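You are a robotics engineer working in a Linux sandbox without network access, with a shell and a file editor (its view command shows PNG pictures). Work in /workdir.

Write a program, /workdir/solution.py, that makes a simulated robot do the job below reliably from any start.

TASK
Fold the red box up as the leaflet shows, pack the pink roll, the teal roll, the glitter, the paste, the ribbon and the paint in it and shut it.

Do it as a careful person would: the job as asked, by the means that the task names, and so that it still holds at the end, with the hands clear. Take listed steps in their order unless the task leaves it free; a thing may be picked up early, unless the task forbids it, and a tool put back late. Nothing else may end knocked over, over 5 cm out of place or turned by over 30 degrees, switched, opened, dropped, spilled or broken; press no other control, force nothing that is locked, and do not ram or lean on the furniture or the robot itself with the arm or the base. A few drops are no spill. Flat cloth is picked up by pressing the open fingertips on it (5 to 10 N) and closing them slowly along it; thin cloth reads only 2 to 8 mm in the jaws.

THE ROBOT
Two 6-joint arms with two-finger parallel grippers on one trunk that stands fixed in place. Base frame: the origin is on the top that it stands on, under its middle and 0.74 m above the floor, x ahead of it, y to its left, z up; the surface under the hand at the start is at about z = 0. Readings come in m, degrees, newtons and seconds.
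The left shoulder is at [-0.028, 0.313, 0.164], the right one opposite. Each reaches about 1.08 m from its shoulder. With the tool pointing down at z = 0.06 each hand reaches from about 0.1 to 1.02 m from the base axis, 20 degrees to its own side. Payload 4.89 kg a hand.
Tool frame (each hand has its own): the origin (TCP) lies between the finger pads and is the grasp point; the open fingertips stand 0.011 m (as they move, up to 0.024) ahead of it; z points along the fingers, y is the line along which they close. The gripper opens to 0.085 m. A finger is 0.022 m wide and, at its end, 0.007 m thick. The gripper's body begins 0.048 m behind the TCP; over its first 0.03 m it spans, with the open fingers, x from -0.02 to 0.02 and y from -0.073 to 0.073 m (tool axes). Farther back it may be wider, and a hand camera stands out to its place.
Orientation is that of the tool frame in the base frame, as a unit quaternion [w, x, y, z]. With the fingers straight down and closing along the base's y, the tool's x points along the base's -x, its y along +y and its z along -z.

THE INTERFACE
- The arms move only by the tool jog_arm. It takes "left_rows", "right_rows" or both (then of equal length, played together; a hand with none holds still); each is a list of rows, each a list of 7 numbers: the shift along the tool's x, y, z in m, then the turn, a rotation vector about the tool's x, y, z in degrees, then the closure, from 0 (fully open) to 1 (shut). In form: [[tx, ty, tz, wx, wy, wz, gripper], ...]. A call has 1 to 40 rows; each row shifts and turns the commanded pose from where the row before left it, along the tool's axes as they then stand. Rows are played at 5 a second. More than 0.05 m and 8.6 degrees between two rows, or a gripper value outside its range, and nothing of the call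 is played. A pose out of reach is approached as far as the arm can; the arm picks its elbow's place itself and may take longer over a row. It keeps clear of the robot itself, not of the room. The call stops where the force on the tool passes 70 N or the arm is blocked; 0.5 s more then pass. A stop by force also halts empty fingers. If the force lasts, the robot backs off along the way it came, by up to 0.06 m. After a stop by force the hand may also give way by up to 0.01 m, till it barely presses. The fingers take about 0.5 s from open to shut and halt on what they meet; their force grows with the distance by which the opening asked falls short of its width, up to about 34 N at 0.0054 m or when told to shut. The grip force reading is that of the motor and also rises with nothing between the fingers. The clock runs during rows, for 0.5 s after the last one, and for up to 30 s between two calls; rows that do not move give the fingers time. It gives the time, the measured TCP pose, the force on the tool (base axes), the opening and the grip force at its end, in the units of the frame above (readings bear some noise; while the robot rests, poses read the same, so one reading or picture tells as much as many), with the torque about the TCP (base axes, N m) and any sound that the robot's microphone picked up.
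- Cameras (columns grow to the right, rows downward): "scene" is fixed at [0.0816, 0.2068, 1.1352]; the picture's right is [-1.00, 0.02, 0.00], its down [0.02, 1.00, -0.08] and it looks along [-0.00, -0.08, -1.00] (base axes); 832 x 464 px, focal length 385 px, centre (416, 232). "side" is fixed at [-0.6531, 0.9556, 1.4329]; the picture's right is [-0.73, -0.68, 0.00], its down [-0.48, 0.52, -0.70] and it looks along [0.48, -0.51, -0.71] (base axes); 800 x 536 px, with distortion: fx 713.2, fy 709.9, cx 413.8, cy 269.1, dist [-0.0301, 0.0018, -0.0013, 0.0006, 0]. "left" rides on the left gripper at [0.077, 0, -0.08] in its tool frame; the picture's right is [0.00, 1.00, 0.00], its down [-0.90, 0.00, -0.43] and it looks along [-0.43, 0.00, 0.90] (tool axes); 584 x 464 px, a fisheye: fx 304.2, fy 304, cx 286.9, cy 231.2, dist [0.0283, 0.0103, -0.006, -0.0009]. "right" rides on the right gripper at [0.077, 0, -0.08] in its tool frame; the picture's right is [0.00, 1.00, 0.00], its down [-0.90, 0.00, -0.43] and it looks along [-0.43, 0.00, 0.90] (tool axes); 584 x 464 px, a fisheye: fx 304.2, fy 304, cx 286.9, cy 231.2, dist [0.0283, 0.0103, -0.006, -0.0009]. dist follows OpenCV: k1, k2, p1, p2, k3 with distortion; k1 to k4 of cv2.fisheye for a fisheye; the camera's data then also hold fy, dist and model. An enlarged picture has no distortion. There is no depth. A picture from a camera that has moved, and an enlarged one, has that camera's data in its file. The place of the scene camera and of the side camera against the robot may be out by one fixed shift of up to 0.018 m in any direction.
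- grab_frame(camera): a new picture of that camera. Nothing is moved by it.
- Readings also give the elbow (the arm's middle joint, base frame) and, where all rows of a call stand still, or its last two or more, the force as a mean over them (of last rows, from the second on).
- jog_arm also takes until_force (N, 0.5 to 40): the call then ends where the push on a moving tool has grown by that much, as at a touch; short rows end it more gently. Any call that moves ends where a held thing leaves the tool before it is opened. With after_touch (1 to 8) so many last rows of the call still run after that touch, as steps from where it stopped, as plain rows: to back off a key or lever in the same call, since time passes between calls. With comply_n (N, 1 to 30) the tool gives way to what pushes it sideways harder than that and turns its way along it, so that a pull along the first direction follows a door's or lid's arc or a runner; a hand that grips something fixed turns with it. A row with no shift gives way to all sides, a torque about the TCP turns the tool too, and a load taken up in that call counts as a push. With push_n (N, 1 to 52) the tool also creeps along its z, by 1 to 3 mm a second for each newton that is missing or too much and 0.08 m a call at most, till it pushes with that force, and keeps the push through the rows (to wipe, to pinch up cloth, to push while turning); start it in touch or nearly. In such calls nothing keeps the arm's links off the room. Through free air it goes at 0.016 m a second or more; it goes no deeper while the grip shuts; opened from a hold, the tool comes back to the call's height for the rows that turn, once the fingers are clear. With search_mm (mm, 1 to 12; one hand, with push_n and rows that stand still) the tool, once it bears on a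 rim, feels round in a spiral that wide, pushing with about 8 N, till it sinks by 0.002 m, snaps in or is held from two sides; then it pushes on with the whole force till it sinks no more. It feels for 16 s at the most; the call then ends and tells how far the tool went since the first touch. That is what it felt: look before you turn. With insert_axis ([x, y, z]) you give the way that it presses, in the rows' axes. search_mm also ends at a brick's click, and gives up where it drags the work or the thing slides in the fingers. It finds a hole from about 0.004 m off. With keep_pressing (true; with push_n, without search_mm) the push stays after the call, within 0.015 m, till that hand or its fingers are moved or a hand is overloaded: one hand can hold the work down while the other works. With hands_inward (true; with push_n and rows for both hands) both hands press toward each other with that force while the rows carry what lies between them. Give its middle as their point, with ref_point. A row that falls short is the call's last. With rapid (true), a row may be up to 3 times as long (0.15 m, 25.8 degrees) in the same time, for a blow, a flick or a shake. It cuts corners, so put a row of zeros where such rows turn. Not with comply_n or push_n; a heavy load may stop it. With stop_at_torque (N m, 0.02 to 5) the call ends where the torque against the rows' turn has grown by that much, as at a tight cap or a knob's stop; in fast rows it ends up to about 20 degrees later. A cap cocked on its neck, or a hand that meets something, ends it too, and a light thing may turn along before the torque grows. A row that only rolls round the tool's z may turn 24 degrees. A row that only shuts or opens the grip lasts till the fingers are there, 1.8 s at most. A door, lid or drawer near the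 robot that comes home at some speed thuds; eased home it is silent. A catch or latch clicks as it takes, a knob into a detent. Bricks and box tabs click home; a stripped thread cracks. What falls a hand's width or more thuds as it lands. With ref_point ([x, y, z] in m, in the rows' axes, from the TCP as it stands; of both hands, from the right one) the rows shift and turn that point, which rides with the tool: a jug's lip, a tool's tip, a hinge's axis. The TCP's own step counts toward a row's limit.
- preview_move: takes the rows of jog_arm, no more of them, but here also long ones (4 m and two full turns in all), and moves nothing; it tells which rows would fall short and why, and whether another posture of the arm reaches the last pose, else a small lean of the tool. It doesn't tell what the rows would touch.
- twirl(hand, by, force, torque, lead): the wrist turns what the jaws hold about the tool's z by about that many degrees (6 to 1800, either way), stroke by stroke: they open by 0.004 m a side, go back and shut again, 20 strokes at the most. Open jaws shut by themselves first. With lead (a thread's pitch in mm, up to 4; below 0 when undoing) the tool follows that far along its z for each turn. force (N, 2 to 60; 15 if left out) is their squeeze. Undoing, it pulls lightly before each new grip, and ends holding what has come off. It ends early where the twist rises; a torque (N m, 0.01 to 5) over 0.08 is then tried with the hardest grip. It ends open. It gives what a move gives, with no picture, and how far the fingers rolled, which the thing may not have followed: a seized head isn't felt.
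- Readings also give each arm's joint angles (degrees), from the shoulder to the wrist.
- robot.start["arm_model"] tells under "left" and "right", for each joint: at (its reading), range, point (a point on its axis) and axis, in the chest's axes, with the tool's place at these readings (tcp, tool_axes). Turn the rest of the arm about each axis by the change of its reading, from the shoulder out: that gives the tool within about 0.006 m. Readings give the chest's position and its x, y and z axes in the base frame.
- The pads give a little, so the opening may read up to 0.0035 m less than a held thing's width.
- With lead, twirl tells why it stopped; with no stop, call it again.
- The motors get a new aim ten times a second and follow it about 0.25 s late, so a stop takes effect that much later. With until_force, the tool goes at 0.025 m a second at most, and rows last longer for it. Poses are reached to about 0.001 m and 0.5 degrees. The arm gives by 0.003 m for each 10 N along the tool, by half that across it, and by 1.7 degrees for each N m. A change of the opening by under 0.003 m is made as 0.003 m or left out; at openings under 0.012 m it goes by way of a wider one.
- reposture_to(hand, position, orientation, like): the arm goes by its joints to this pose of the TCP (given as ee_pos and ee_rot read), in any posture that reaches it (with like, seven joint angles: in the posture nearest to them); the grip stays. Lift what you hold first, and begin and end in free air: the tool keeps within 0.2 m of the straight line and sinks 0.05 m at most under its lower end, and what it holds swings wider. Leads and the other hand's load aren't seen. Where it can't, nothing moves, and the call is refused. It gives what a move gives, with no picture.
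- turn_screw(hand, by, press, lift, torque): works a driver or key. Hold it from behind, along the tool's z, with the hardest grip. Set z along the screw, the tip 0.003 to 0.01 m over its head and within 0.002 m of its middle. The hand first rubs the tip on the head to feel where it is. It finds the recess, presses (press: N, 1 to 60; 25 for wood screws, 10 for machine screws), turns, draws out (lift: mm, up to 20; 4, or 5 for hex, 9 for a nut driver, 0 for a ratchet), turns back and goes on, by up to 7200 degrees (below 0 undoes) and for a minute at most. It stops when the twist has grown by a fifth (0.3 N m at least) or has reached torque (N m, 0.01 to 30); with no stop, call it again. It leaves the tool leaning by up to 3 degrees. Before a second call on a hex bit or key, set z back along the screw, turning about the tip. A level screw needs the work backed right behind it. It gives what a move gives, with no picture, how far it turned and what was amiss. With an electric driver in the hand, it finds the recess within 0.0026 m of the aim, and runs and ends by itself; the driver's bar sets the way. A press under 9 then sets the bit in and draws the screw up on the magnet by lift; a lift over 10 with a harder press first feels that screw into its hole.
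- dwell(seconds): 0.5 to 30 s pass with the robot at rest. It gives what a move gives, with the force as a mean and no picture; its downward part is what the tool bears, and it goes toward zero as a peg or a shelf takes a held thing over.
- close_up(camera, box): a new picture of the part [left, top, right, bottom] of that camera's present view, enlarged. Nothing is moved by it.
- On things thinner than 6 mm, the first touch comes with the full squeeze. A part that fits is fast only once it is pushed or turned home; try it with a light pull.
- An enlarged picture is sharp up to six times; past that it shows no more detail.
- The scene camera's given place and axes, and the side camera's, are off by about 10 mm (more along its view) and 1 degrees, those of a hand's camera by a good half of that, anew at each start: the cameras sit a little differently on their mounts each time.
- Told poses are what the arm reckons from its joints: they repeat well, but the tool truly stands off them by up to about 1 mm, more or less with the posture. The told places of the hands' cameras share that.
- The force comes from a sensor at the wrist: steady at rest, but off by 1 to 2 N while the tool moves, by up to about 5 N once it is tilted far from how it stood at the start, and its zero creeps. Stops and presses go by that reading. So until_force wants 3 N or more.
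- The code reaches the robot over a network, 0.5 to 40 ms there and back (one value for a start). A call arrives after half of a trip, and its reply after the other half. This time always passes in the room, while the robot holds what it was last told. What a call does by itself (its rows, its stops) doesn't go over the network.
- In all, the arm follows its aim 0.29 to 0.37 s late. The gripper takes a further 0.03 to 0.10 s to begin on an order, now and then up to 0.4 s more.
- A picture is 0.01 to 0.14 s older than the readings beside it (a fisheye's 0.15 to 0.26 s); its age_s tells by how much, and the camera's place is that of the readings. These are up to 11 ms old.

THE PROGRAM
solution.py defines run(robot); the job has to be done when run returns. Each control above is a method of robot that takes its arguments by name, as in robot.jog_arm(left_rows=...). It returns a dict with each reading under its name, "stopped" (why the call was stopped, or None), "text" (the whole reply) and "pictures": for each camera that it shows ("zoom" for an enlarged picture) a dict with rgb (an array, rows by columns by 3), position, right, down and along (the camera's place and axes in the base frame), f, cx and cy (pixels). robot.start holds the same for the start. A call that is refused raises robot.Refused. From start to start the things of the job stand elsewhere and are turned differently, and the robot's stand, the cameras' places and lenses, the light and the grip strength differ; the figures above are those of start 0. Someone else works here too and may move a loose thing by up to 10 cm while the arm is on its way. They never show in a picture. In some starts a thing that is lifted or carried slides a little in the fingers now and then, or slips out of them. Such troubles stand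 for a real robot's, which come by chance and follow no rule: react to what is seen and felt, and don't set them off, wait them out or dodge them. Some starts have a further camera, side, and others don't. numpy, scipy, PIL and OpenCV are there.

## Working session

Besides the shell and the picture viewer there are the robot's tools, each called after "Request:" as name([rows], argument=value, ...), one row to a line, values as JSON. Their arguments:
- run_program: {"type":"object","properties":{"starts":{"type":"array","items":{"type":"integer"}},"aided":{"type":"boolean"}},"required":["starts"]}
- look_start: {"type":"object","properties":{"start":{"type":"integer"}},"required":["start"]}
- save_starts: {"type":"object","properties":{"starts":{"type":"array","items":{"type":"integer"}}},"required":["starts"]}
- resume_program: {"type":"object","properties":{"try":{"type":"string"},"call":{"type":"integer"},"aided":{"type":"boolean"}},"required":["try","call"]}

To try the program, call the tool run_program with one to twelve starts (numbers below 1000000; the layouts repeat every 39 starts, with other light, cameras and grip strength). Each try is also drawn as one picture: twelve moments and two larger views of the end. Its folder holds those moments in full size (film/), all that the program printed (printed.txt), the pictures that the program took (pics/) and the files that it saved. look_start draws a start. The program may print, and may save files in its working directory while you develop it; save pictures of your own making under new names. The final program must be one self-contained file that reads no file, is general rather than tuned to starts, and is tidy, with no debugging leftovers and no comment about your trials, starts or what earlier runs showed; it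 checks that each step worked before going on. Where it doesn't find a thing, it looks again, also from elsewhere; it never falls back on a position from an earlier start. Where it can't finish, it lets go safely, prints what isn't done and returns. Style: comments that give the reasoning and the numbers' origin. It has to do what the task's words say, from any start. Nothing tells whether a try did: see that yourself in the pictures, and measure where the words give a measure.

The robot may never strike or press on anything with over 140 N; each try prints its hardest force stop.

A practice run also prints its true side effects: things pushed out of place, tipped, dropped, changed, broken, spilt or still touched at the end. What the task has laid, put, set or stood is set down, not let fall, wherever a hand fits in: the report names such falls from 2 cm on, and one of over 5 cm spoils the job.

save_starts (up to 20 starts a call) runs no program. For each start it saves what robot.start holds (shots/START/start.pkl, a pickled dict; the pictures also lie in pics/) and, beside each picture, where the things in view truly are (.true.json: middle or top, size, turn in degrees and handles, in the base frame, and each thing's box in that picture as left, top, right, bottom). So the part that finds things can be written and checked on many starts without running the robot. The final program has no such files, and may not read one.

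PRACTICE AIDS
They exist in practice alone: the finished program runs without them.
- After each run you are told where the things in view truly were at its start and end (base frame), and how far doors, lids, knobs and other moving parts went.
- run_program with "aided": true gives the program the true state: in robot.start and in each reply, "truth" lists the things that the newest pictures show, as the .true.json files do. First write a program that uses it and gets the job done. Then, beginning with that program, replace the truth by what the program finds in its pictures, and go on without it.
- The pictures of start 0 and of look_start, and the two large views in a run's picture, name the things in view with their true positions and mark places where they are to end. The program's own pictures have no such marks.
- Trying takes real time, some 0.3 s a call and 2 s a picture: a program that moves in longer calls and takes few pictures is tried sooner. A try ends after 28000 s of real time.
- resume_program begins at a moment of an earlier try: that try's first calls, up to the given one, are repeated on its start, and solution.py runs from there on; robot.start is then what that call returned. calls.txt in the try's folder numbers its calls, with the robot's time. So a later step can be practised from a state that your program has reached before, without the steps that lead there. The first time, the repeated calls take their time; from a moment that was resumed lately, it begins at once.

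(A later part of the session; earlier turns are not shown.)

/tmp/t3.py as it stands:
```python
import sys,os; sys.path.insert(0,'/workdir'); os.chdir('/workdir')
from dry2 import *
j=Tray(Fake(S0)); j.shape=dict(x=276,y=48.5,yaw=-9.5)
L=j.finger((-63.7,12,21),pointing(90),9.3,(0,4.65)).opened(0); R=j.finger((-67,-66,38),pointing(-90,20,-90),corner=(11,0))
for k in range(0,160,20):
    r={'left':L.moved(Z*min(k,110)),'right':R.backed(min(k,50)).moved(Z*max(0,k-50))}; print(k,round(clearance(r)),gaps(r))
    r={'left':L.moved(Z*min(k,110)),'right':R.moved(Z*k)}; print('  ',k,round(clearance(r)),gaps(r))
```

```bash
cd /workdir && cat p2_arms.py
```

```text
# ---------------------------------------------------------------- the arms
def pointing(camera, lean=0, toward=0):
    """Tool axes: fingers down, the camera at one azimuth, the hand leaning toward another."""
    return turn((-sin(toward), cos(toward), 0), lean) @ turn(Z, camera + 180) @ np.diag([-1., 1, -1])


def tip_ahead(gap):
    """The fingers swing on 57 mm links: their tips are 11 mm ahead of the TCP open, 24 shut."""
    return np.sqrt(57.15 ** 2 - (gap / 2 - 5) ** 2) - 33.25


class Pose(NamedTuple):
    at: np.ndarray        # TCP in mm
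    axes: np.ndarray
    gap: float = 0        # opening asked of the fingers
    pace: float = 45      # mm a row on the way here

    def moved(self, shift):
        return self._replace(at=self.at + shift)

    def backed(self, way):
        return self.moved(-way * self.axes[:, 2])

    def opened(self, gap):
        return self._replace(gap=gap)

    def slowly(self, pace):
        return self._replace(pace=pace)


def balls(links):
    """Cover (start, end, radius) links with balls: rows of x, y, z, radius."""
    return np.array([[*p, radius] for a, b, radius in links
                     for p in np.linspace(a, b, int(np.linalg.norm(b - a) / radius * 2) + 2)])


def between(a, b):
    return (np.linalg.norm(a[:, None, :3] - b[:, :3], axis=2) - a[:, None, 3] - b[:, 3]).min()


# The post that carries the scene camera, measured in the pictures like the room below.
POST = balls([(vec(0, 0, 0), vec(0, 0, 50), 55), (vec(-30, 0, 100), vec(50, 0, 100), 40),
              (vec(0, 0, 100), vec(-100, 0, 800), 35)])


def arm_body(hand, pose):
    """Balls round an arm in this pose, and how far it is from its limits and from itself.

    The link lengths are those of arm_model; the left arm is the right one's mirror image."""
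    flip = vec(1, -1 if hand == 'left' else 1, 1)
    p, (x, y, z), foot = pose.at * flip, pose.axes.T * flip, vec(60, -420, 164)
    third = p - 242 * z
    heading = azimuth(third - foot) - np.degrees(np.arcsin(min(1, 134 / np.hypot(*(third - foot)[:2]))))
    ahead, aside = vec(cos(heading), sin(heading), 0), vec(-sin(heading), cos(heading), 0)
    link = unit(np.cross(z, aside))
    second = third - 100 * link
    first = second - 134 * aside
    r = first - foot
    bend = np.degrees(np.arccos(np.clip((r @ r - 425 ** 2 - 392 ** 2) / (2 * 425 * 392), -1, 1)))
    lift = azimuth((r[2], r @ ahead)) - azimuth((425 + 392 * cos(bend), 392 * sin(bend)))
    elbow = foot + 425 * (sin(lift) * ahead + cos(lift) * Z)
    roll = azimuth((-link @ x, np.cross(x, link) @ z))
    root = balls([(foot - 164 * Z, foot + 20 * Z, 65), (foot + 40 * aside, foot + 160 * aside, 60),
                  (foot + 138 * aside, elbow + 138 * aside, 55)])
    fore = balls([(elbow + 10 * aside, elbow + 160 * aside, 62), (elbow + 7 * aside, first + 7 * aside, 42)])
    wrist = balls([(first - 15 * aside, second - 7 * aside, 43), (second - 15 * link, third, 43),
                   (third - 15 * z, third + 100 * z, 43)])
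    tool = balls([(p - 140 * z, p - 85 * z, 40), (p - 65 * z - 45 * y, p - 65 * z + 45 * y, 20),
                  (p - 88 * z + 40 * x, p - 88 * z + 80 * x, 20), (p - 40 * z, p - 10 * z, 15)])
    spare = min(5 * (160 - bend), 3 * (bend - 15), 2 * (174 - abs(roll)), 3 * (72 - 90 + np.degrees(np.arccos(abs(z @ aside)))),
                between(root, np.vstack([wrist, tool])), between(fore, tool))
    return np.vstack([root, fore, wrist, tool]) * [*flip, 1], spare


def room_gap(body):
    """Distance to the walls, the shelf, the standing leaflet, the table and the post."""
    x, y, z, radius = body.T
    shelf = np.hypot(np.maximum(520 - x, 0), np.maximum(470 - z, 0))
    face = np.max([0.4 * z - 0.92 * (x - 305), z - 270, x - 560, 0 * x], 0)
    leaflet = np.hypot(face, np.maximum(np.interp(x, (305, 420), (225, 190)) - y, 0))
    table = np.where(radius < 44, z + 15 * (radius < 16), np.inf)      # the fingers may come down to it
    return min((np.min([y + 540, 735 - x, shelf, leaflet, table], 0) - radius).min(), between(body, POST))


def clearance(poses):
    """The least room in mm that the arms have in these poses."""
    bodies, spares = zip(*(arm_body(hand, pose) for hand, pose in poses.items()))
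    return min(*spares, *map(room_gap, bodies), between(*bodies) if len(bodies) > 1 else np.inf)


def lean_and_roll(hand, axes):
    """The tool's lean as a rotation vector, and the camera's azimuth as the wrist has to wind to it."""
    axis = np.cross(-Z, axes[:, 2])
    lean = azimuth((-axes[2, 2], np.linalg.norm(axis)))
    least = -50 if hand == 'left' else -310      # the last joint's two ends meet about there
    roll = azimuth(turn(unit(axis), -lean) @ axes[:, 0])
    return vec(*unit(axis)[:2] * lean, (roll - least) % 360 + least)


def stride(hand, start, end):
    """The poses, one a row, that lead from start to end."""
    a, b = lean_and_roll(hand, start.axes), lean_and_roll(hand, end.axes)
    swing = np.degrees(Rotation.from_matrix(start.axes.T @ end.axes).magnitude())
    if swing < 40:
        b[2] = a[2] + (b[2] - a[2] + 180) % 360 - 180
    if swing > 8.4:
        swing = np.linalg.norm((b - a)[:2]) + abs(b - a)[2]
    count = int(np.ceil(max(0.1, np.linalg.norm(end.at - start.at) / end.pace - 1e-6, swing / 8.4)))
    poses = []
    for share in np.arange(1, count + 1) / count:
        *lean, roll = a + (b - a) * share
        axes = turn(unit(vec(*lean, 0)), np.hypot(*lean)) @ pointing(roll)
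        poses.append(Pose(start.at + (end.at - start.at) * share, axes, end.gap))
    return poses


class Arms:
    def __init__(self, robot):
        self.robot, self.reply, self.heard = robot, robot.start, ''
        self.aim = {hand: self.measured(hand) for hand in HANDS}

    def measured(self, hand):
        w, *xyz = self.reply[hand + '_ee_rot']
        return Pose(vec(*self.reply[hand + '_ee_pos']) * 1000, Rotation.from_quat([*xyz, w]).as_matrix(),
                    float(np.clip(self.reply[hand + '_grip_width'] * 1000, 0, 85)))

    def force(self, hand):
        return vec(*self.reply[hand + '_wrist_force'])

    def plan(self, ways):
        """Rows of poses for both hands together, and the least room along them."""
        paths = {}
        for hand in HANDS:
            paths[hand] = [self.aim[hand]]
            for pose in ways.get(hand, ()):
                paths[hand] += stride(hand, paths[hand][-1], pose)
        count = max(map(len, paths.values()))
        rows = [{hand: path[min(i, len(path) - 1)] for hand, path in paths.items()} for i in range(1, count)]
        return rows, min(map(clearance, rows[::-2]), default=np.inf)

    def move(self, rest=0, **ways):
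        """Take each named hand through its poses; two rows of rest let it settle for a reading or picture."""
        rows, room = self.plan(ways)
        if room < min(-5, clearance(self.aim) - 1):
            raise Trouble('there is no room for the arms')
        rows += (rows[-1:] or [dict(self.aim)]) * rest
        for first in range(0, len(rows), 40):
            steps = {hand + '_rows': [self.step(hand, row[hand]) for row in rows[first:first + 40]] for hand in ways}
            reply = self.robot.jog_arm(**steps)
            # Half open fingers that brush the card on both sides count as holding it, and the robot
            # halts and relaxes both hands when that touch ends. Nothing is lost then, so the move goes on.
            halt = re.search(r'row (\d+) \((\w+) hand\): the held thing left', reply['stopped'] or '')
            if halt and (ahead := rows[first + int(halt[1]) - 1:])[0][halt[2]].gap > 0:
                self.reply, self.heard = reply, self.heard + reply['text']
                self.aim = {hand: self.measured(hand) for hand in HANDS}
                return self.move(**{hand: [row[hand] for row in ahead] for hand in HANDS})
            self.note(reply)

    def travel(self, **ways):
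        """A move through free air: where the arms would meet, one of them sets out later."""
        options = [{**ways, late: [self.aim[late]] * wait + ways[late]} for wait in (0, 4, 8, 16) for late in ways]
        self.move(2, **max(options, key=lambda option: min(self.plan(option)[1], 15)))

    def go(self, hand, *poses, rest=0):
        self.move(rest, **{hand: poses})

    def step(self, hand, pose):
        last, self.aim[hand] = self.aim[hand], pose
        swing = Rotation.from_matrix(last.axes.T @ pose.axes).as_rotvec(degrees=True)
        return [*map(float, [*(pose.at - last.at) @ last.axes / 1000, *swing, 1 - pose.gap / 85])]

    def note(self, reply):
        self.reply = reply
        self.heard += reply['text']
        # A hand that presses as hard as we ever ask stands 12 mm off its aim.
        astray = any(np.linalg.norm(self.measured(h).at - self.aim[h].at) > 20 for h in HANDS)
        if reply['stopped'] or astray:
            self.aim = {h: self.measured(h).opened(self.aim[h].gap) for h in HANDS}
            raise Trouble('an arm was stopped: ' + (reply['stopped'] or 'it fell short'))

    def wait(self, seconds):
        self.note(self.robot.dwell(seconds=seconds))
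```

```bash
cd /workdir && sed -n 1,200p p3_tray.py
```

```text
# ---------------------------------------------------------------- poses by the box
OTHER = dict(zip(HANDS, HANDS[::-1]))
SIGN = {'left': 1, 'right': -1}
# Where the blank is worked on: here both arms get at all of it, between the post and the leaflet.
BENCH = dict(x=274, y=51, yaw=-9)
WIDE = (20, 14, 8, 4, 2.5, 2)      # mm, round by round, for a fit that starts far off
HOVER = 105       # fingertip height that clears the raised walls
LOCKED = {'front wall': 90, 'wall top': 81, 'inner wall': 99, 'left side': 89, 'right side': 89,
          'left front ear': 90, 'right front ear': 90}
EAR_ANGLES = (*range(92, 70, -4), *range(48, -20, -12))
FRONT_ANGLES = {'front wall': range(0, 96, 4), 'wall top': range(0, 90, 6)}
SETTLE = 4        # seconds for a crease to take its set; it then keeps 0.58 of the angle it was held at


def on_panel(shape, panel, point, axes, gap=0, corner=(0, 0)):
    """Pose that brings the fingertips (or that corner of them, in tool x and y) to a point of a panel."""
    rot, shift = (part[NAMES.index(panel)] for part in frames(shape))
    return Pose(rot @ (point - axes @ vec(*corner, tip_ahead(gap))) + shift, rot @ axes, gap)


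def by_box(shape, point, axes, gap=0, corner=(0, 0)):
    """The same for a point (u, v, height above the table)."""
    return on_panel(shape, 'floor', point - HALF * Z, axes, gap, corner)


def sweep(shape, count, **goal):
    """Shapes in equal steps toward the goal; spaces in the names of creases are written as _."""
    goal = {name.replace('_', ' '): value for name, value in goal.items()}
    return [{**shape, **{n: shape.get(n, 0) + (v - shape.get(n, 0)) * i / count for n, v in goal.items()}}
            for i in range(1, count + 1)]


def search(view, shape, reach, swing):
    """The place and yaw near the given ones at which red lies within the card's outline and not outside it."""
    frame = frames({**shape, 'x': 0, 'y': 0, 'yaw': 0})
    points = np.vstack([place(frame, EDGE_OF[::3], (EDGE_AT + side * EDGE_OUT)[::3]) for side in (-8, 8)])
    weight = np.where(np.isfinite(first_hit(frame, 300 * Z, points, -1, 0)), 1, -1)
    # Dark things (the post, the fingers) may hide the card, so they count neither way.
    red = np.where(view.red > 0.35 * view.light, 1, -1.0 * (view.light > 150)).astype(np.float32)
    best = vec(shape['x'], shape['y'], shape['yaw'])
    for step, twist, count in ((16, 6, max(reach // 16, swing // 6)), (5, 2, 4)):
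        cover = cv2.GaussianBlur(red, (0, 0), step / 3)
        span = np.arange(-count, count + 1)
        shifts = np.array([(x, y, 0) for x in span * step for y in span * step]) + vec(*best[:2], 0)
        yaws = best[2] + span * twist
        score = [view.sample(cover, view.project(shifts[:, None] + points @ turn(Z, a).T)) @ weight for a in yaws]
        i, j = np.unravel_index(np.argmax(score), np.shape(score))
        best = vec(*shifts[j, :2], yaws[i])
    return {**shape, **dict(zip(('x', 'y', 'yaw'), best))}


# ---------------------------------------------------------------- the tray
class Tray:
    """Finds the blank and folds its lower part, steps 2 to 6 of the leaflet."""

    def __init__(self, robot):
        self.robot, self.arms = robot, Arms(robot)
        self.cameras = {hand: Camera(robot.start['pictures'][hand]) for hand in HANDS}
        self.shape = dict(x=200, y=50, yaw=0)      # only the middle of the first search
        self.calibrated = self.locked = False

    def angle(self, crease):
        return self.shape.get(crease, 0)

    def finger(self, point, axes, gap=0, corner=(0, 0)):
        return by_box(self.shape, vec(*point), axes, gap, corner)

    def stands_at(self, spot):
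        off = vec(*[self.shape[k] - spot[k] for k in spot])
        return np.hypot(*off[:2]) < 11 and abs(off[2]) < 5

    def holding(self):
        """Whether the left hand is shut on the double front wall, which is 9.3 mm thick."""
        return self.arms.aim['left'].gap == 0 and 5 < self.arms.measured('left').gap < 16

    def view(self, hand):
        return View(self.robot.grab_frame(camera=hand)['pictures'][hand], self.cameras[hand])

    def track(self, views, unknown=(), calibrate=(), reaches=(7, 3.5, 2)):
        """Fit the shape to these views; unknown maps creases to the angles to try. Tells if it fits."""
        shape, free = self.shape, [n for n in NAMES if not (self.locked and n in LOCKED)]
        for crease in unknown:
            if crease in free:
                shape = scan(views, shape, crease, unknown[crease])
        # Ears show only against red and the wall top is too narrow, so their angles are not refined.
        spread = {n: 10 if n in unknown else 2 for n in free
                  if (shape.get(n) or n in unknown) and not n.endswith(('ear', 'top'))}
        mounts = [camera.mount for camera in calibrate]
        shape, agree = fit(views, shape, {'x': 8, 'y': 8, 'yaw': 2, **spread}, calibrate, reaches)
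        # Shadows and cut edges make up to 4 % of the points clash, a shift by some centimetres 10 % or more.
        good = sum(agree.values()) >= 30 and np.concatenate([v.clashes(shape) for v in views]).mean() < 0.08
        if good:
            self.shape = shape
        else:
            for camera, mount in zip(calibrate, mounts):
                camera.mount = mount
        return good

    def look(self, hands=HANDS, unknown=(), **how):
        if not self.track([self.view(hand) for hand in hands], unknown, **how):
            raise Trouble('the box is not as it should be')

    def gauge(self, hand, crease, angles):
        """While the box is held down, only the crease that was worked on needs a look."""
        views = [self.view(hand)]
        self.shape = fit(views, scan(views, self.shape, crease, angles), {crease: 10})[0]

    def survey(self, unknown=(), calibrate=()):
        """Look for the box from high above, if need be from further places. Gives the view."""
        for at, camera in ((vec(270, 20, 240), 250), (vec(230, -60, 270), 200), (vec(250, 110, 290), 100)):
            self.arms.travel(left=[Pose(at, pointing(camera), 85)], right=[Pose(vec(450, -260, 240), pointing(-40))])
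            view, known = self.view('left'), self.shape
            self.shape = search(view, known, 150, 50)
            if self.track([view], unknown, calibrate, WIDE):
                return view
            self.shape = known
        raise Trouble('the box is not to be seen')

    def withdraw(self):
        """Open whatever is pinched, then draw both hands back along their fingers and up."""
        def way(hand, upright):
            aim, gap = self.arms.aim[hand], self.arms.measured(hand).gap
            aim = aim.opened(min(85, max(aim.gap, gap + 10)) if gap > 1.5 else 0)
            out = aim.backed(45).slowly(12)
            up = out.moved(Z * max(0, 140 - out.at[2])).slowly(30)
            if upright and aim.axes[2, 2] < -cos(35):
                up = up._replace(axes=pointing(azimuth(aim.axes[:, 0])))
            return [aim] * 3 + [out, up] * bool(aim.at[2] < 230)

        options = [{'left': way('left', a), 'right': way('right', b)} for a in (False, True) for b in (False, True)]
        self.arms.move(**max(options, key=lambda option: min(self.arms.plan(option)[1], 15)))
        self.shape['pitch'] = 0

    def ensure(self, done, step, unknown=(), tries=4):
        """Repeat a step till it is seen to be done; after trouble, let go and find the box anew."""
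        lost = False
        for _ in range(tries):
            try:
                if lost:
                    self.withdraw()
                    self.survey(unknown)
                lost = False
                if not done():
                    step()
                if done():
                    return
            except Trouble as trouble:
                print('trying again:', trouble)
                lost = True
        raise Trouble(f'it did not work in {tries} tries')

    def drag_tips(self, shape, z):
        return {'left': by_box(shape, vec(25, -50, z), pointing(120)),
                'right': by_box(shape, vec(225, -50, z + 1), pointing(-60, 10, -45))}

    def calibrate(self):
        """Views of the still flat card from different sides show how the cameras sit on their mounts."""
        views = [self.survey((), [self.cameras['left']])]
        self.arms.travel(**{hand: [pose] for hand, pose in self.drag_tips(self.shape, HOVER).items()})
        self.calibrated = self.track(views + [self.view(hand) for hand in HANDS], (), list(self.cameras.values()), WIDE)

    def to_bench(self):
        """Two fingertips pressed on floor and lid slide and turn the blank to the bench."""
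        for _ in range(3):
            if self.stands_at(BENCH):
                return
            self.arms.travel(**{hand: [pose] for hand, pose in self.drag_tips(self.shape, HOVER).items()})
            self.look()
            # The card creeps under the fingers: it follows some 93 % of their way and 80 % of their turn.
            goal = {k: self.shape[k] + (BENCH[k] - self.shape[k]) / share for k, share in zip(BENCH, (0.92, 0.94, 0.8))}
            start = self.drag_tips(self.shape, 3)
            self.press(start, 13)
            sunk = {hand: self.arms.aim[hand].at - start[hand].at for hand in HANDS}
            way = max(np.linalg.norm(pose.at - start[hand].at) for hand, pose in self.drag_tips(goal, 3).items())
            path = [self.drag_tips(shape, 3) for shape in sweep(self.shape, int(way / 6) + 1, **goal)]
            self.arms.move(1, **{hand: [step[hand].moved(sunk[hand]) for step in path] for hand in HANDS})
            self.let_up(*HANDS)
            self.shape.update(BENCH)
            self.look(reaches=WIDE)

    def press(self, touching, force, **others):
        """Press these hands down from the poses in which they just touch; the arm gives 1 mm for 3 N."""
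        idle = {hand: self.arms.force(hand) for hand in touching}
        self.arms.move(2, **others, **{hand: [pose.moved(5 * Z).slowly(25), pose.moved(-Z * force / 3.3).slowly(4)]
                                       for hand, pose in touching.items()})
        for hand in touching:
            for _ in range(3):
                missing = force - (self.arms.force(hand) - idle[hand])[2]
                if abs(missing) < force / 4:
                    break
                self.arms.go(hand, self.arms.aim[hand].moved(-Z * np.clip(missing / 3, -4, 3)), rest=2)
            else:
                raise Trouble('the card is not under the finger')

    def rise(self, hand):
        aim = self.arms.aim[hand]
        return [aim.moved(12 * Z).slowly(6), aim.moved(Z * max(12, HOVER + 25 - aim.at[2]))]
```

```bash
cd /workdir && sed -n 200,400p p3_tray.py
```

```text
    def let_up(self, *hands):
        self.arms.move(2, **{hand: self.rise(hand) for hand in hands})

    def begin(self, hand, start, holder, force=20, push=None):
        """Bring one hand over its start and hold the floor down with the other, after a last look.

        start and holder give the poses for the shape as it then is; push is the way the card will be pushed."""
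        arms, other = self.arms, OTHER[hand]
        self.to_bench()
        arms.travel(**{hand: [start().moved(HOVER * Z)], other: [holder().moved(HOVER * Z)]})
        self.look()
        idle = arms.force(other)
        self.press({other: holder()}, force, **{hand: [start().slowly(25)]})
        if push is not None:
            # A pressing arm also shoves sideways (it gives 1 mm for 5 N there); turn that against the push.
            astray = arms.force(other) - idle - 6 * turn(Z, self.shape['yaw']) @ push
            arms.go(other, arms.aim[other].moved(astray * (X + Y) / 5))

    def holder(self, u, v, camera, lean, toward):
        """The holding hand leans away from the other one, and so touches with a corner."""
        return lambda: self.finger((u, v, 3 + 9 * sin(lean)), pointing(camera, lean, toward))

    def peg(self, crease, out, camera_in=False):
        """Poses of the shut fingers, narrow side first, with their leading corner r out from a crease and z up."""
        axes = pointing(azimuth(out) + 180 * camera_in, 1.5, azimuth(-out))
        return lambda r, z: self.finger(crease + r * out + z * Z, axes, corner=(11 if camera_in else -11, 0))

    def swing_up(self, hand, peg, depth, push, angle):
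        """Stand the peg on the table, push it against a flat panel's cut edge and let friction carry that up.

        The crease wants 3.5 N at the edge and the pads' friction is 0.6; the push has a reserve for
        the 1 mm (5 N) by which the arm may stray from the arc."""
        arms, clear = self.arms, depth + 4
        idle, outward = arms.force(hand), unit(peg(1, 0).at - peg(0, 0).at)
        for z in (-1, -2.5, -4):
            # The table is hard: met at more than 5 mm a second, it stops the arm.
            arms.go(hand, peg(clear, z + 3.5).slowly(2.5), peg(clear, z).slowly(0.9), rest=2)
            if (weight := (arms.force(hand) - idle)[2]) > 1.5:
                break
        z += (weight - 1) / 3.5      # barely on the table: under more than 6 N the tip would judder as it slides
        r = depth - 1.5
        arms.go(hand, peg(clear, z), peg(r, z).slowly(1.5), rest=2)
        while (missing := push - (arms.force(hand) - idle) @ outward) > 1.5 and r > depth - 7:
            r -= np.clip(missing / 4.5, 0.5, 2)
            arms.go(hand, peg(r, z), rest=2)
        arms.go(hand, *[peg(r - depth * (1 - cos(a)) + 0.7 * sin(a), z + (depth - 2) * sin(a))
                        for a in (3, *range(7, angle + 1, 6))])

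    def carry_up(self, hand, peg, r, z, give, angle):
        """The same for an edge that is already z above the table; the radius gives that much under the load."""
        below, radius, first = min(z - 3, 15), np.hypot(r, z), azimuth((r, z))
        arc = [(radius - np.interp(a - first, (0, 15), (1.5, give)), a) for a in np.arange(first, angle, 4)]
        self.arms.go(hand, peg(r + 5, z - below).slowly(25), peg(r, z - below).slowly(3),
                     *[peg(c * cos(a), c * sin(a) - below) for c, a in arc])

    def fold_side(self, hand):
        """Step 2. It has to end nearly upright, or its ears would stand far above the wall top. From 135
        degrees on they bear on the card, and much past 144 they would be bent backward."""
        s, name = SIGN[hand], hand + ' side'
        peg = self.peg(vec(-55 if s > 0 else 52, FLOOR_V * s, 0), s * Y, s > 0)
        # The holder stands nearly in line with the push, or the blank would turn about it.
        holder = self.holder(-35, -55, -40, 20, -60) if s > 0 else self.holder(45, 40, 140, 16, 145)
        self.begin(hand, lambda: peg(WALL + 4, 5), holder, 32, -s * Y)

        def face(a):
            return peg(38 * cos(a) + HALF * sin(a), HALF + 38 * sin(a) - HALF * cos(a)).slowly(6)

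        if self.angle(name) < 9:
            self.swing_up(hand, peg, WALL, 15, 55)
        else:
            self.carry_up(hand, peg, WALL * cos(self.angle(name)), WALL * sin(self.angle(name)), 2.5, 62)
        self.arms.go(hand, peg(15, 37).slowly(5), *map(face, np.linspace(90, 144, 9)))
        self.arms.wait(SETTLE)
        self.arms.go(hand, *[face(a).slowly(12) for a in np.linspace(144, 80, 5)[1:]], peg(25, 42).slowly(15))
        self.let_up(*HANDS)
        self.look(unknown={name: range(0, 100, 5), f'{hand} front ear': range(0, -45, -10), f'{hand} back ear': range(0, -45, -10)})

    def fold_ear(self, side, end):
        """Step 3. The left hand sweeps the front ears in, the right hand the back ones."""
        s, a = SIGN[side], -1 if end == 'front' else 1
        hand = 'left' if a < 0 else 'right'
        lean, toward = (12, 0) if a < 0 else (6 * (s > 0), -90)      # off the post, or off the leaflet

        def behind(angle, gap=0):
            """The finger behind the ear, 36 mm from its crease and 20 up; it is 22 by 26 thick there."""
            wall = turn(X, -s * (90 - self.angle(side + ' side')))
            axes = pointing(-90 * a, np.interp(angle, (0, 80), (lean, 0)), toward)
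            along, out = wall @ vec(a * cos(angle), -s * sin(angle), 0), wall @ vec(a * sin(angle), s * cos(angle), 0)
            thick = 11 * abs(out @ axes[:, 0]) + 13 * abs(out @ axes[:, 1]) + max(0, 30 * out @ axes[:, 2])
            crease = vec(EAR_U * a, FLOOR_V * s, HALF) + 20 * wall @ Z
            return self.finger(crease + 36 * along + (thick + HALF + gap) * out, axes)

        def beside(u, v):
            return self.finger((u, (v + 23 * sin(lean)) * s, 28), pointing(-90, lean, toward)).slowly(15)

        name = f'{side} {end} ear'
        holder = self.holder(55, -15 * s, 0, 22, 0) if a < 0 else self.holder(-28, -25 * s, 150, 20, 160)
        self.begin(hand, lambda: behind(-10, 7), holder)
        self.arms.go(hand, *map(behind, range(-2, 150, 10)))
        self.arms.wait(SETTLE - 1)
        self.arms.go(hand, *map(behind, np.linspace(125, 60, 4)))
        if end == 'back':
            # The sweeps drag the side back by some 8 degrees, where friction in its crease keeps it.
            self.arms.go(hand, beside(108, 118), beside(55, 118), beside(55, 97).slowly(6), rest=1)
            self.arms.go(hand, beside(55, 112).slowly(6))
            self.shape[side + ' side'] += 6
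        self.let_up(*HANDS)
        self.look(unknown={name: EAR_ANGLES})

    def front_edge(self):
        """How far out from the front crease and how high the inner wall's cut edge lies."""
        frame = frames({**self.shape, 'x': 0, 'y': 0, 'yaw': 0})
        u, _, z = place(frame, [NAMES.index('inner wall')], vec(-FLOOR_U - FRONT_REACH, 0, -HALF)[None])[0]
        return -u - FLOOR_U, z

    def raise_front(self):
        """Step 4. Lifted by its far edge, the whole front would kink and slip off the peg. So the
        inner wall is first given a slight set, till the peg can stand well below that edge."""
        peg, inner = self.peg(vec(-FLOOR_U, 30, 0), -X, True), FRONT_REACH - WALL
        self.begin('left', lambda: peg(FRONT_REACH + 4, 5), self.holder(35, 25, 0, 22, 0), 30, X)
        for _ in range(3):
            if self.front_edge()[1] > 8:
                break
            self.swing_up('left', lambda r, z: peg(WALL + r, z), inner, 13, 43)
            self.arms.wait(SETTLE - 1)
            self.arms.go('left', peg(FRONT_REACH + 4, 34).slowly(6), peg(FRONT_REACH + 4, 60), rest=2)
            self.gauge('left', 'wall top', range(0, 40, 3))
            self.arms.go('left', peg(FRONT_REACH + 4, 8).slowly(25), rest=2)
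        self.carry_up('left', peg, *self.front_edge(), 5, 64)
        self.arms.go('left', peg(20, 76).slowly(6), peg(-8, 76).slowly(6))
        self.arms.wait(SETTLE - 2)
        self.arms.go('left', peg(65, 72).slowly(15), peg(70, 120), rest=2)
        self.gauge('left', 'front wall', range(0, 80, 3))

    def roll_front(self):
        """Steps 5 and 6. Shut fingers lay the inner wall over the ears (an open finger would curl up
        under that load); then one pushes it down inside while the other keeps the front wall up."""
        def inner(u, z, gap=0, lean=0):
            """The pad of the inner finger at u and z."""
            return self.finger((u, 12, z), pointing(90, lean, 180), gap, (0, gap / 2))

        def path(*keys):
            """Short steps through these keys, so that the fingers keep time with the arm."""
            return [inner(*key) for a, b in zip(keys, keys[1:])
                    for key in np.linspace(a, b, int(np.abs(np.subtract(a, b)).max() / 4.5) + 2)[1:]]

        arms = self.arms
        if self.angle('front wall') < 35:
            self.raise_front()
        else:
            self.begin('left', lambda: inner(-150, 72), self.holder(35, 25, 0, 22, 0), 25)
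        # An inner wall that is well bent already would pass under the high way.
        bent, idle = self.angle('inner wall') > 45, arms.force('left')
        way = [(-105, 60), (-58, 62)] if bent else [(-105, 80), (-78, 90), (-65, 88), (-53, 82), (-44, 72)]
        self.shape['inner wall'] = 60
        arms.go('left', inner(-150, 120), inner(-150, 72).slowly(25), inner(*way[0]).slowly(10),
                *path(*way, (-39, 60), (-38, 54)))
        if (arms.force('left') - idle)[2] < 5 and self.angle('front wall') < 80:      # it takes some 20 N there
            self.shape['inner wall'] = 10 if bent else 60
            raise Trouble('the inner wall is not under the finger')
        # Pressed straight down, the ears would jam; rocking the wall lets them slide and draw the sides up.
        arms.go('left', *path((-38, 54), (-50, 55), (-38, 51), (-50, 53), (-58, 62)), rest=1)
        arms.go('left', *path((-58, 62, 0, 0), (-58, 62, 46, 5), (-58, 61, 50, 25), (-40, 50, 38, 25),
                              (-45, 35, 31, 13), (-47, 24, 28, 0)), rest=1)
        # The hand rises as it shuts, so that the tabs can ride over the floor to their slots.
        arms.heard = ''
        arms.go('left', *[inner(gap - 73.5, z, gap) for gap, z in ((22, 23), (17, 24.5), (13, 25.5)) for _ in range(2)],
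                inner(-63.7, 25.5, 9.3).opened(0), rest=3)
        if not self.holding():
            raise Trouble('the front wall is not in the fingers')
        # The other hand presses on the wall top. The tabs go home once the squeeze is eased to some 6 N,
        # which still keeps them over their slots.
        top = self.finger((-67, -66, 57), pointing(-90, 20, -90), corner=(11, 0))
        arms.go('right', *self.rise('right'), top.moved(vec(30, -20, 45)), top.moved(20 * Z))
        self.press({'right': top}, 36, left=[inner(-63.7, 21, 9.3).opened(0).slowly(2)])
        arms.go('left', arms.aim['left'].opened(6.5), rest=2)
        if 'click' not in arms.heard:
            arms.go('right', arms.aim['right'].moved(-4 * Z).slowly(2), rest=2)
        arms.go('left', *[inner(-56, 24, 25)] * 2, inner(-56, 70, 25).slowly(20))
        self.let_up(*HANDS)
        # Only the tabs keep the front wall upright; without them it springs back to about 52 degrees.
        self.shape.update(LOCKED if 'click' in arms.heard else {'front wall': 52, 'wall top': 22})
        self.look(unknown={'front wall': range(90, 30, -6)} if 'click' in arms.heard else FRONT_ANGLES)
        self.locked = 'click' in arms.heard and self.angle('front wall') > 80
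        if self.locked:
            self.shape.update(LOCKED)
```

```bash
cd /workdir && cat p4_lid.py p6_run.py devlog.py t3.py lg.sh build.py
```

```text
# ---------------------------------------------------------------- the lid
# Where the box is put for each part of the lid, so that the right hand's swing clears walls and shelf.
ALONG, ACROSS = dict(x=262, y=62, yaw=-8), dict(x=262, y=80, yaw=-84)
SHUT = {'back wall': 88, 'lid': 92, 'flap': 85, 'left back ear': 90, 'right back ear': 90, 'left wing': 88, 'right wing': 88}
KEEPS = 0.586      # share of the angle that a crease keeps after it was held there


def pinch(shape, crease):
    """The right hand's pose on a wing or the flap. It comes in aslant to the crease, so that it stays
    clear of the lid when the part is bent far over."""
    if crease == 'flap':
        at, along, slant = vec(280, -40, 0), Y, 42
    else:
        at, along, slant = vec(223, 110 * PANELS[crease][2][1], 0), X, 45
    z = -cos(slant) * along - sin(slant) * vec(*PANELS[crease][2], 0)
    return on_panel(shape, crease, at, np.c_[np.cross(Z, z), Z, z], 3).opened(0)


class Box(Tray):
    """Steps 7 to 9. The left hand holds the box by its front wall, the right one folds."""

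    def handle(self):
        return self.finger((-68.3, 0, 18), pointing(90), 9)

    def take(self):
        if self.holding():
            return
        self.arms.travel(left=[self.handle().opened(30).moved(90 * Z)], right=self.right_aside())
        self.look(['left'])
        grip = self.handle().opened(30)
        self.arms.go('left', grip.moved(45 * Z), grip.slowly(15), grip.opened(0), rest=3)
        if not self.holding():
            raise Trouble('the front wall is not in the fingers')

    def let_go(self):
        if self.holding():
            loose = self.arms.aim['left'].opened(24)
            self.arms.go('left', loose, loose, loose, loose.moved(45 * Z).slowly(15), loose.moved(100 * Z))

    def right_aside(self):
        aim = self.arms.aim['right']
        return [aim.moved(Z * max(0, 150 - aim.at[2])), Pose(vec(450, -260, 150), pointing(-40), 30)]

    def steer(self, count, pinched=None, **goal):
        """Lead the held box to the goal in so many rows; the right hand goes along with what it pinches."""
        shapes, grip = sweep(self.shape, count, **goal), self.arms.aim['left']
        was, there = (part[0] for part in frames(self.shape))
        floors = [(rots[0] @ was.T, shifts[0]) for rots, shifts in map(frames, shapes)]
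        ways = {'left': [Pose(rot @ (grip.at - there) + shift, rot @ grip.axes) for rot, shift in floors]}
        if pinched:
            ways['right'] = [pinch(shape, pinched) for shape in shapes]
        self.arms.move(**ways)
        self.shape = shapes[-1]

    def carry(self, spot, pitch=0):
        self.take()
        if pitch or not self.stands_at(spot):
            way = max(np.hypot(self.shape['x'] - spot['x'], self.shape['y'] - spot['y']) / 12,
                      abs(self.shape['yaw'] - spot['yaw']) / 6, pitch / 5)
            self.steer(int(way) + 1, **spot, pitch=pitch)

    def fold_pinched(self, crease, peak):
        """Step 8 for one part. A lid that still lies flat is tipped up with the box, so that
        a finger gets under it, and its back wall is raised first (step 7)."""
        arms, flat = self.arms, self.angle('back wall') < 20
        self.bring(spot := ALONG if crease == 'right wing' else ACROSS)
        self.carry(spot, 26 - self.angle('back wall') if flat else 0)

        def before():
            return pinch(self.shape, crease).opened(30).backed(50)

        arms.travel(right=[before().moved(20 * Z), before()])
        self.look(unknown={'back wall': self.angle('back wall') + np.arange(-12, 13, 3)})
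        arms.go('right', before(), before().backed(-50).slowly(15), pinch(self.shape, crease), rest=3)
        if not 1.5 < arms.measured('right').gap < 5:
            raise Trouble(f'the {crease} is not in the fingers')
        if flat:
            self.steer(6, crease, pitch=0, back_wall=26)
            self.steer(10, crease, back_wall=90)
            arms.wait(SETTLE - 1)
            self.steer(5, crease, back_wall=55)
        self.steer(20, crease, back_wall=40 if crease == 'flap' else 48, **{crease: peak})
        arms.wait(SETTLE)
        self.steer(9, crease, back_wall=45, **{crease: peak * KEEPS})
        loose = arms.aim['right'].opened(16)
        arms.go('right', loose, loose, loose, loose.backed(42).slowly(15), rest=2)
        self.shape['lid'] = 5 * (crease == 'flap')      # the flap's moment gives this crease a slight set too
        self.look(unknown={'back wall': range(0, 64, 3), crease: np.arange(peak * KEEPS, -10, -6)})
        # Seen edge on, a part may seem steeper than a crease can keep it.
        self.shape[crease] = min(self.angle(crease), peak * KEEPS)

    def bring(self, spot):
        if not self.stands_at(spot):
            self.arms.travel(right=self.right_aside())
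            self.carry(spot)

    def shut(self):
        """Step 9. One fingertip on the outside of the flap leads the back wall up and the lid over, then
        bends the flap in past the front wall. Its spring against that wall is what keeps the lid shut."""
        arms = self.arms

        def on_flap(wall, lid, flap, gap=0):
            """The finger leans and twists so that the same edge of its tip stays on the flap."""
            slope = wall + lid + flap
            z = turn(Y, slope + np.interp(slope, (100, 260), (24, -16))) @ turn(X, 36) @ -Z
            y = unit(np.cross(z, Z))
            shape = {**self.shape, 'back wall': wall, 'lid': lid, 'flap': flap}
            return on_panel(shape, 'flap', vec(271, -32, -HALF - gap), np.c_[np.cross(y, z), y, z], corner=(11, 0))

        def now():
            return [self.angle(crease) for crease in ('back wall', 'lid', 'flap')]

        def holder():
            return self.finger((-68, 48, 55), pointing(172, 12, 140), corner=(-9, 0))

        self.bring(ALONG)
        self.let_go()
        arms.travel(left=[holder().moved(50 * Z)], right=[*self.right_aside(), on_flap(*now(), 12).backed(40)])
        self.look(unknown={'back wall': range(21, 64, 3), 'lid': range(0, 12, 4), 'flap': range(40, 75, 5)})
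        self.press({'left': holder()}, 28, right=[on_flap(*now(), 12).slowly(15)])
        keys = [now(), (88, 15, 66), (88, 45, 78), (86, 60, 92), (86, 70, 100), (86, 83, 96)]
        for a, b in zip(keys, keys[1:]):
            arms.go('right', *[on_flap(*key) for key in np.linspace(a, b, int(np.abs(np.subtract(a, b)).max() / 3.5) + 2)], rest=1)
            truth(self, ['right'])
        # The lid is pushed level by its place, for it would sink below the rim under any press.
        off = arms.aim['right'].moved(turn(Z, self.shape['yaw']) @ (-10 * X)).slowly(4)
        top = self.finger((-40, -30, 54), pointing(-30, 25, -100), corner=(11, -7))
        arms.go('right', off, off.moved(45 * Z).slowly(15), top.moved(45 * Z).slowly(15), top.moved(22 * Z).slowly(8),
                top.slowly(3))
        truth(self, HANDS)
        arms.wait(SETTLE)
        self.let_up(*HANDS)
        arms.go('right', Pose(arms.aim['right'].at + vec(60, -60, 40), pointing(-40)))      # upright first, for the wall is near
        self.shape.update(SHUT)
        self.survey({'lid': range(92, 0, -6)})


# ---------------------------------------------------------------- the job
def steps(job):
    """What is to be done, in the order of the leaflet and the task: its name, and the arguments of ensure."""
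    def fold(crease, least, step, angles):
        return f'folding the {crease}', lambda: job.angle(crease) >= least, step, angles

    yield 'finding the box', lambda: job.calibrated, job.calibrate
    for side in HANDS:
        yield fold(side + ' side', 65, lambda: job.fold_side(side), {side + ' side': range(0, 95, 4)})
    for side, end in (('left', 'front'), ('right', 'front'), ('right', 'back'), ('left', 'back')):
        yield fold(f'{side} {end} ear', 60, lambda: job.fold_ear(side, end), {f'{side} {end} ear': EAR_ANGLES})
    yield 'locking the front wall', lambda: job.locked, job.roll_front, FRONT_ANGLES
    # The wings have to stay square to the lid; the flap has to flare, so that it will bear on the front wall.
    for crease, peak, least in (('right wing', 150, 70), ('left wing', 150, 70), ('flap', 100, 42)):
        yield fold(crease, least, lambda: job.fold_pinched(crease, peak), {'back wall': range(0, 64, 3), crease: np.arange(0, peak * KEEPS, 6)})
    # The second round finds nothing to do unless the last look into the box has missed a good.
    for name in 2 * [*GOODS]:
        yield f'packing the {name}', lambda: job.packed(name), lambda: job.pack(name), (), 8
    yield 'shutting the lid', lambda: job.angle('lid') > 84, job.shut, {'back wall': range(24, 92, 4), 'lid': range(0, 96, 6)}


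def run(robot):
    job = Job(robot)
    todo = steps(job)
    for name, *step in todo:
        try:
            job.ensure(*step)
        except (Trouble, robot.Refused) as trouble:
            print(f'Not done: {name} ({trouble}), nor', ', '.join(dict.fromkeys(rest[0] for rest in todo)) or 'anything after it')
            try:
                job.withdraw()
            except (Trouble, robot.Refused) as trouble:
                print('The hands could not be drawn back:', trouble)
            return
    print('The box is folded, packed and shut.')
# ---- development only
import sys as _sys, pickle as _pickle, builtins as _b, os as _os
_SHORT={'left side':'Ls','right side':'Rs','right back ear':'Rb','left back ear':'Lb','right front ear':'Rf','left front ear':'Lf','front wall':'F','wall top':'T','inner wall':'I','back wall':'B','lid':'Lid','flap':'Fl','right wing':'Rw','left wing':'Lw'}
_LOG=open('log.txt','w'); _TRUTH={}; _CALLS=[0]
def log(*a): _b.print(*a,file=_LOG,flush=True)
def _fm(v): return '('+' '.join('%.1f'%x for x in v)+')'
def _where():
    f=_sys._getframe(2)
    while f.f_code.co_name in('go','move','wait','look','_move','note','<listcomp>','begin','track','let_up','travel','steer','spy','set_down'): f=f.f_back
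    return '%s:%d'%(f.f_code.co_name,f.f_lineno)
_note0=Arms.note
def _note(self,reply):
    self.reply=reply; _CALLS[0]+=1; s=_JOB[0].shape; R=turn(Z,s['yaw']); out=[]
    for h in HANDS:
        m=self.measured(h); f=self.force(h); tip=m.at+m.axes[:,2]*tip_ahead(m.gap)
        out.append('%s%s F%s w%.1f'%(h[0],_fm((tip-vec(s['x'],s['y'],0))@R),_fm(f@R),m.gap))
    ex=[l for l in reply['text'].split('head pan')[-1].split('\n')[1:] if 'stops so far' not in l and 'joints allow' not in l and not l.startswith(('left_','right_','chest','time')) and not l.startswith('stopped in') and l.strip()]
    log('#%d %.0fs'%(_CALLS[0],reply['time']),_where(),' | '.join(out),' / '.join(ex)[:120],('STOP '+reply['stopped'][:100]) if reply['stopped'] else '')
    _note0(self,reply)
Arms.note=_note
def _view(self,hand):
    r=self.robot.grab_frame(camera=hand); _CALLS[0]+=1; _RAW[0]=r.get('truth') or []
    for t in r.get('truth') or []: _TRUTH[t['name'].replace('red box ','').replace('lid wing','wing').replace('lid flap','flap')+('%d'%(len([k for k in _TRUTH if k.startswith('roll')])) if t['name']=='roll' else '')]=t
    if _sys._getframe(1).f_code.co_name not in('gauge','look','<listcomp>','survey','calibrate','seek','spy'): log('  #%d SEE'%_CALLS[0],hand,' '.join('%s=%.0f'%(k,_TRUTH[n]['now']) for n,k in _SHORT.items() if n in _TRUTH)); _TRUTH.clear()
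    return View(r['pictures'][hand],self.cameras[hand])
Tray.view=_view
_fit0=fit; _AGREE=[0,0]
def fit(*a,**k):
    r=_fit0(*a,**k); _AGREE[:]=sum(r[1].values()),r[0]; return r
_track0=Tray.track
def _track(self,views,unknown=(),*a,**k):
    ok=_track0(self,views,unknown,*a,**k); s=self.shape; b=_TRUTH.get('red box')
    log('  #%d LOOK'%_CALLS[0],_where(),'ok' if ok else 'BAD',_AGREE[0],'%.2f'%np.concatenate([v.clashes(_AGREE[1]) for v in views]).mean(),'%.1f %.1f %.1f'%(s['x'],s['y'],s['yaw']),'[%.0f %.0f %.0f]'%(b['centre'][0]*1000,b['centre'][1]*1000,b['yaw']+90) if b else '',
        ' '.join('%s=%.0f%s'%(k,s.get(n,0),'[%.0f]'%_TRUTH[n]['now'] if n in _TRUTH else '') for n,k in _SHORT.items() if n in unknown or s.get(n) or abs(_TRUTH.get(n,{}).get('now',0))>2))
    _TRUTH.clear(); _pickle.dump((s,{h:(c.gain,c.mount) for h,c in self.cameras.items()},self.arms.aim and {h:tuple(p) for h,p in self.arms.aim.items()}),open('state_%d.pkl'%_CALLS[0],'wb'))
    return ok
Tray.track=_track
_gauge0=Tray.gauge
def _gauge(self,hand,crease,angles):
    _gauge0(self,hand,crease,angles); s=self.shape
    log('  #%d LOOK'%_CALLS[0],_where(),'gauge',' '.join('%s=%.0f%s'%(k,s.get(n,0),'[%.0f]'%_TRUTH[n]['now'] if n in _TRUTH else '') for n,k in _SHORT.items() if s.get(n) or abs(_TRUTH.get(n,{}).get('now',0))>2))
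    _TRUTH.clear(); _pickle.dump((s,{h:(c.gain,c.mount) for h,c in self.cameras.items()},{h:tuple(p) for h,p in self.arms.aim.items()}),open('state_%d.pkl'%_CALLS[0],'wb'))
Tray.gauge=_gauge
_JOB=[None]; _init0=Tray.__init__
def _init(self,robot): _JOB[0]=self; _init0(self,robot)
Tray.__init__=_init
def resumed(cls,robot,start,calls,state=None,shape=None):
    """a job in the middle of an earlier try"""
    _CALLS[0]=calls; r=robot.start
    if 'left_ee_pos' not in r or 'left_grip_width' not in r: r=robot.dwell(seconds=0.5); _CALLS[0]+=1
    class P:
        def __getattr__(s,k): return getattr(robot,k)
    p=P(); p.start=dict(r,pictures=_pickle.load(open('/workdir/shots/%d/start.pkl'%(start%39),'rb'))['pictures']); j=cls(p)
    for h in HANDS:
        if j.arms.aim[h].gap<11: j.arms.aim[h]=j.arms.aim[h].opened(0)
    if state:
        j.shape,c,aim=_pickle.load(open('/workdir/runs/'+state,'rb'))
        for h in HANDS: j.cameras[h].gain,j.cameras[h].mount=c[h]
    else:
        for h,m in _pickle.load(open('/workdir/mount1.pkl','rb')).items(): j.cameras[h].mount=m
    if shape: j.shape={**j.shape,**shape}
    return j
def truth(j,cams=('left',)):
    for c in cams:
        r=j.robot.grab_frame(camera=c); _CALLS[0]+=1
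        for t in r.get('truth') or []: _TRUTH[t['name'].replace('red box ','').replace('lid wing','wing').replace('lid flap','flap')]=t
    b=_TRUTH.get('red box')
    log('     #%d TRUE'%_CALLS[0],'[%.0f %.0f %.0f]'%(b['centre'][0]*1000,b['centre'][1]*1000,b['yaw']+90) if b else '',' '.join('%s=%.0f'%(k,_TRUTH[n]['now']) for n,k in _SHORT.items() if n in _TRUTH and abs(_TRUTH[n]['now'])>1)); _TRUTH.clear()
def at_state(cls,robot,run,call,keep=()):
    j=resumed(cls,robot,int(run.split('start')[1]),call,'%s/state_%d.pkl'%(run,call))
    for h in keep: j.arms.aim[h]=Pose(*_pickle.load(open('/workdir/runs/%s/state_%d.pkl'%(run,call),'rb'))[2][h])
    return j

if 'find' in globals():
    _find0=find; _RAW=[[]]; _like0=likeness; _SC=[0]
    def likeness(*a): _SC[0]=_like0(*a); return _SC[0]
    def find(view,good,near,reach):
        s=_find0(view,good,near,reach); n=next(n for n in GOODS if GOODS[n]==good)
        T=[vec(*t['centre'])*1000 for t in _RAW[0] if t['name']==n.split()[-1]]
        log('   FIND',n,'%.2f'%_SC[0][36:-36,36:-36].max(),s and _fm([*s.at,s.yaw]),'true',[_fm(t) for t in T]); return s

_print0=_b.print
def print(*a): log('PRINT',*a); _print0(*a)
def run(robot):
    j=resumed(Job,robot,35,210,'045_start35/state_213.pkl',{'back wall':36,'lid':5,'flap':56}); arms=j.arms
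    j.locked=True
    try:
        for n in GOODS: j.pack(n)
        j.shut()
    except Trouble as t:
        log('TROUBLE',t); print('TROUBLE',t); truth(j,HANDS)
#!/bin/sh
sed 's/ \(Rb\|Lb\|Lf\|Rf\|Ls\|Rs\)=[0-9]*\(\[[-0-9]*\]\)\?//g' | cut -c1-${1:-180}
"""build.py [tail]: join the parts (and a development tail) into solution.py"""
import sys,glob
def source(): return ''.join(open(f).read() for f in sorted(glob.glob('/workdir/p[0-9]_*.py')))
if __name__=='__main__':
    s=source()
    if len(sys.argv)>1: s+='\n\n'+open('/workdir/devlog.py').read()+'\n'+open(sys.argv[1]).read()
    open('/workdir/solution.py','w').write(s)
```

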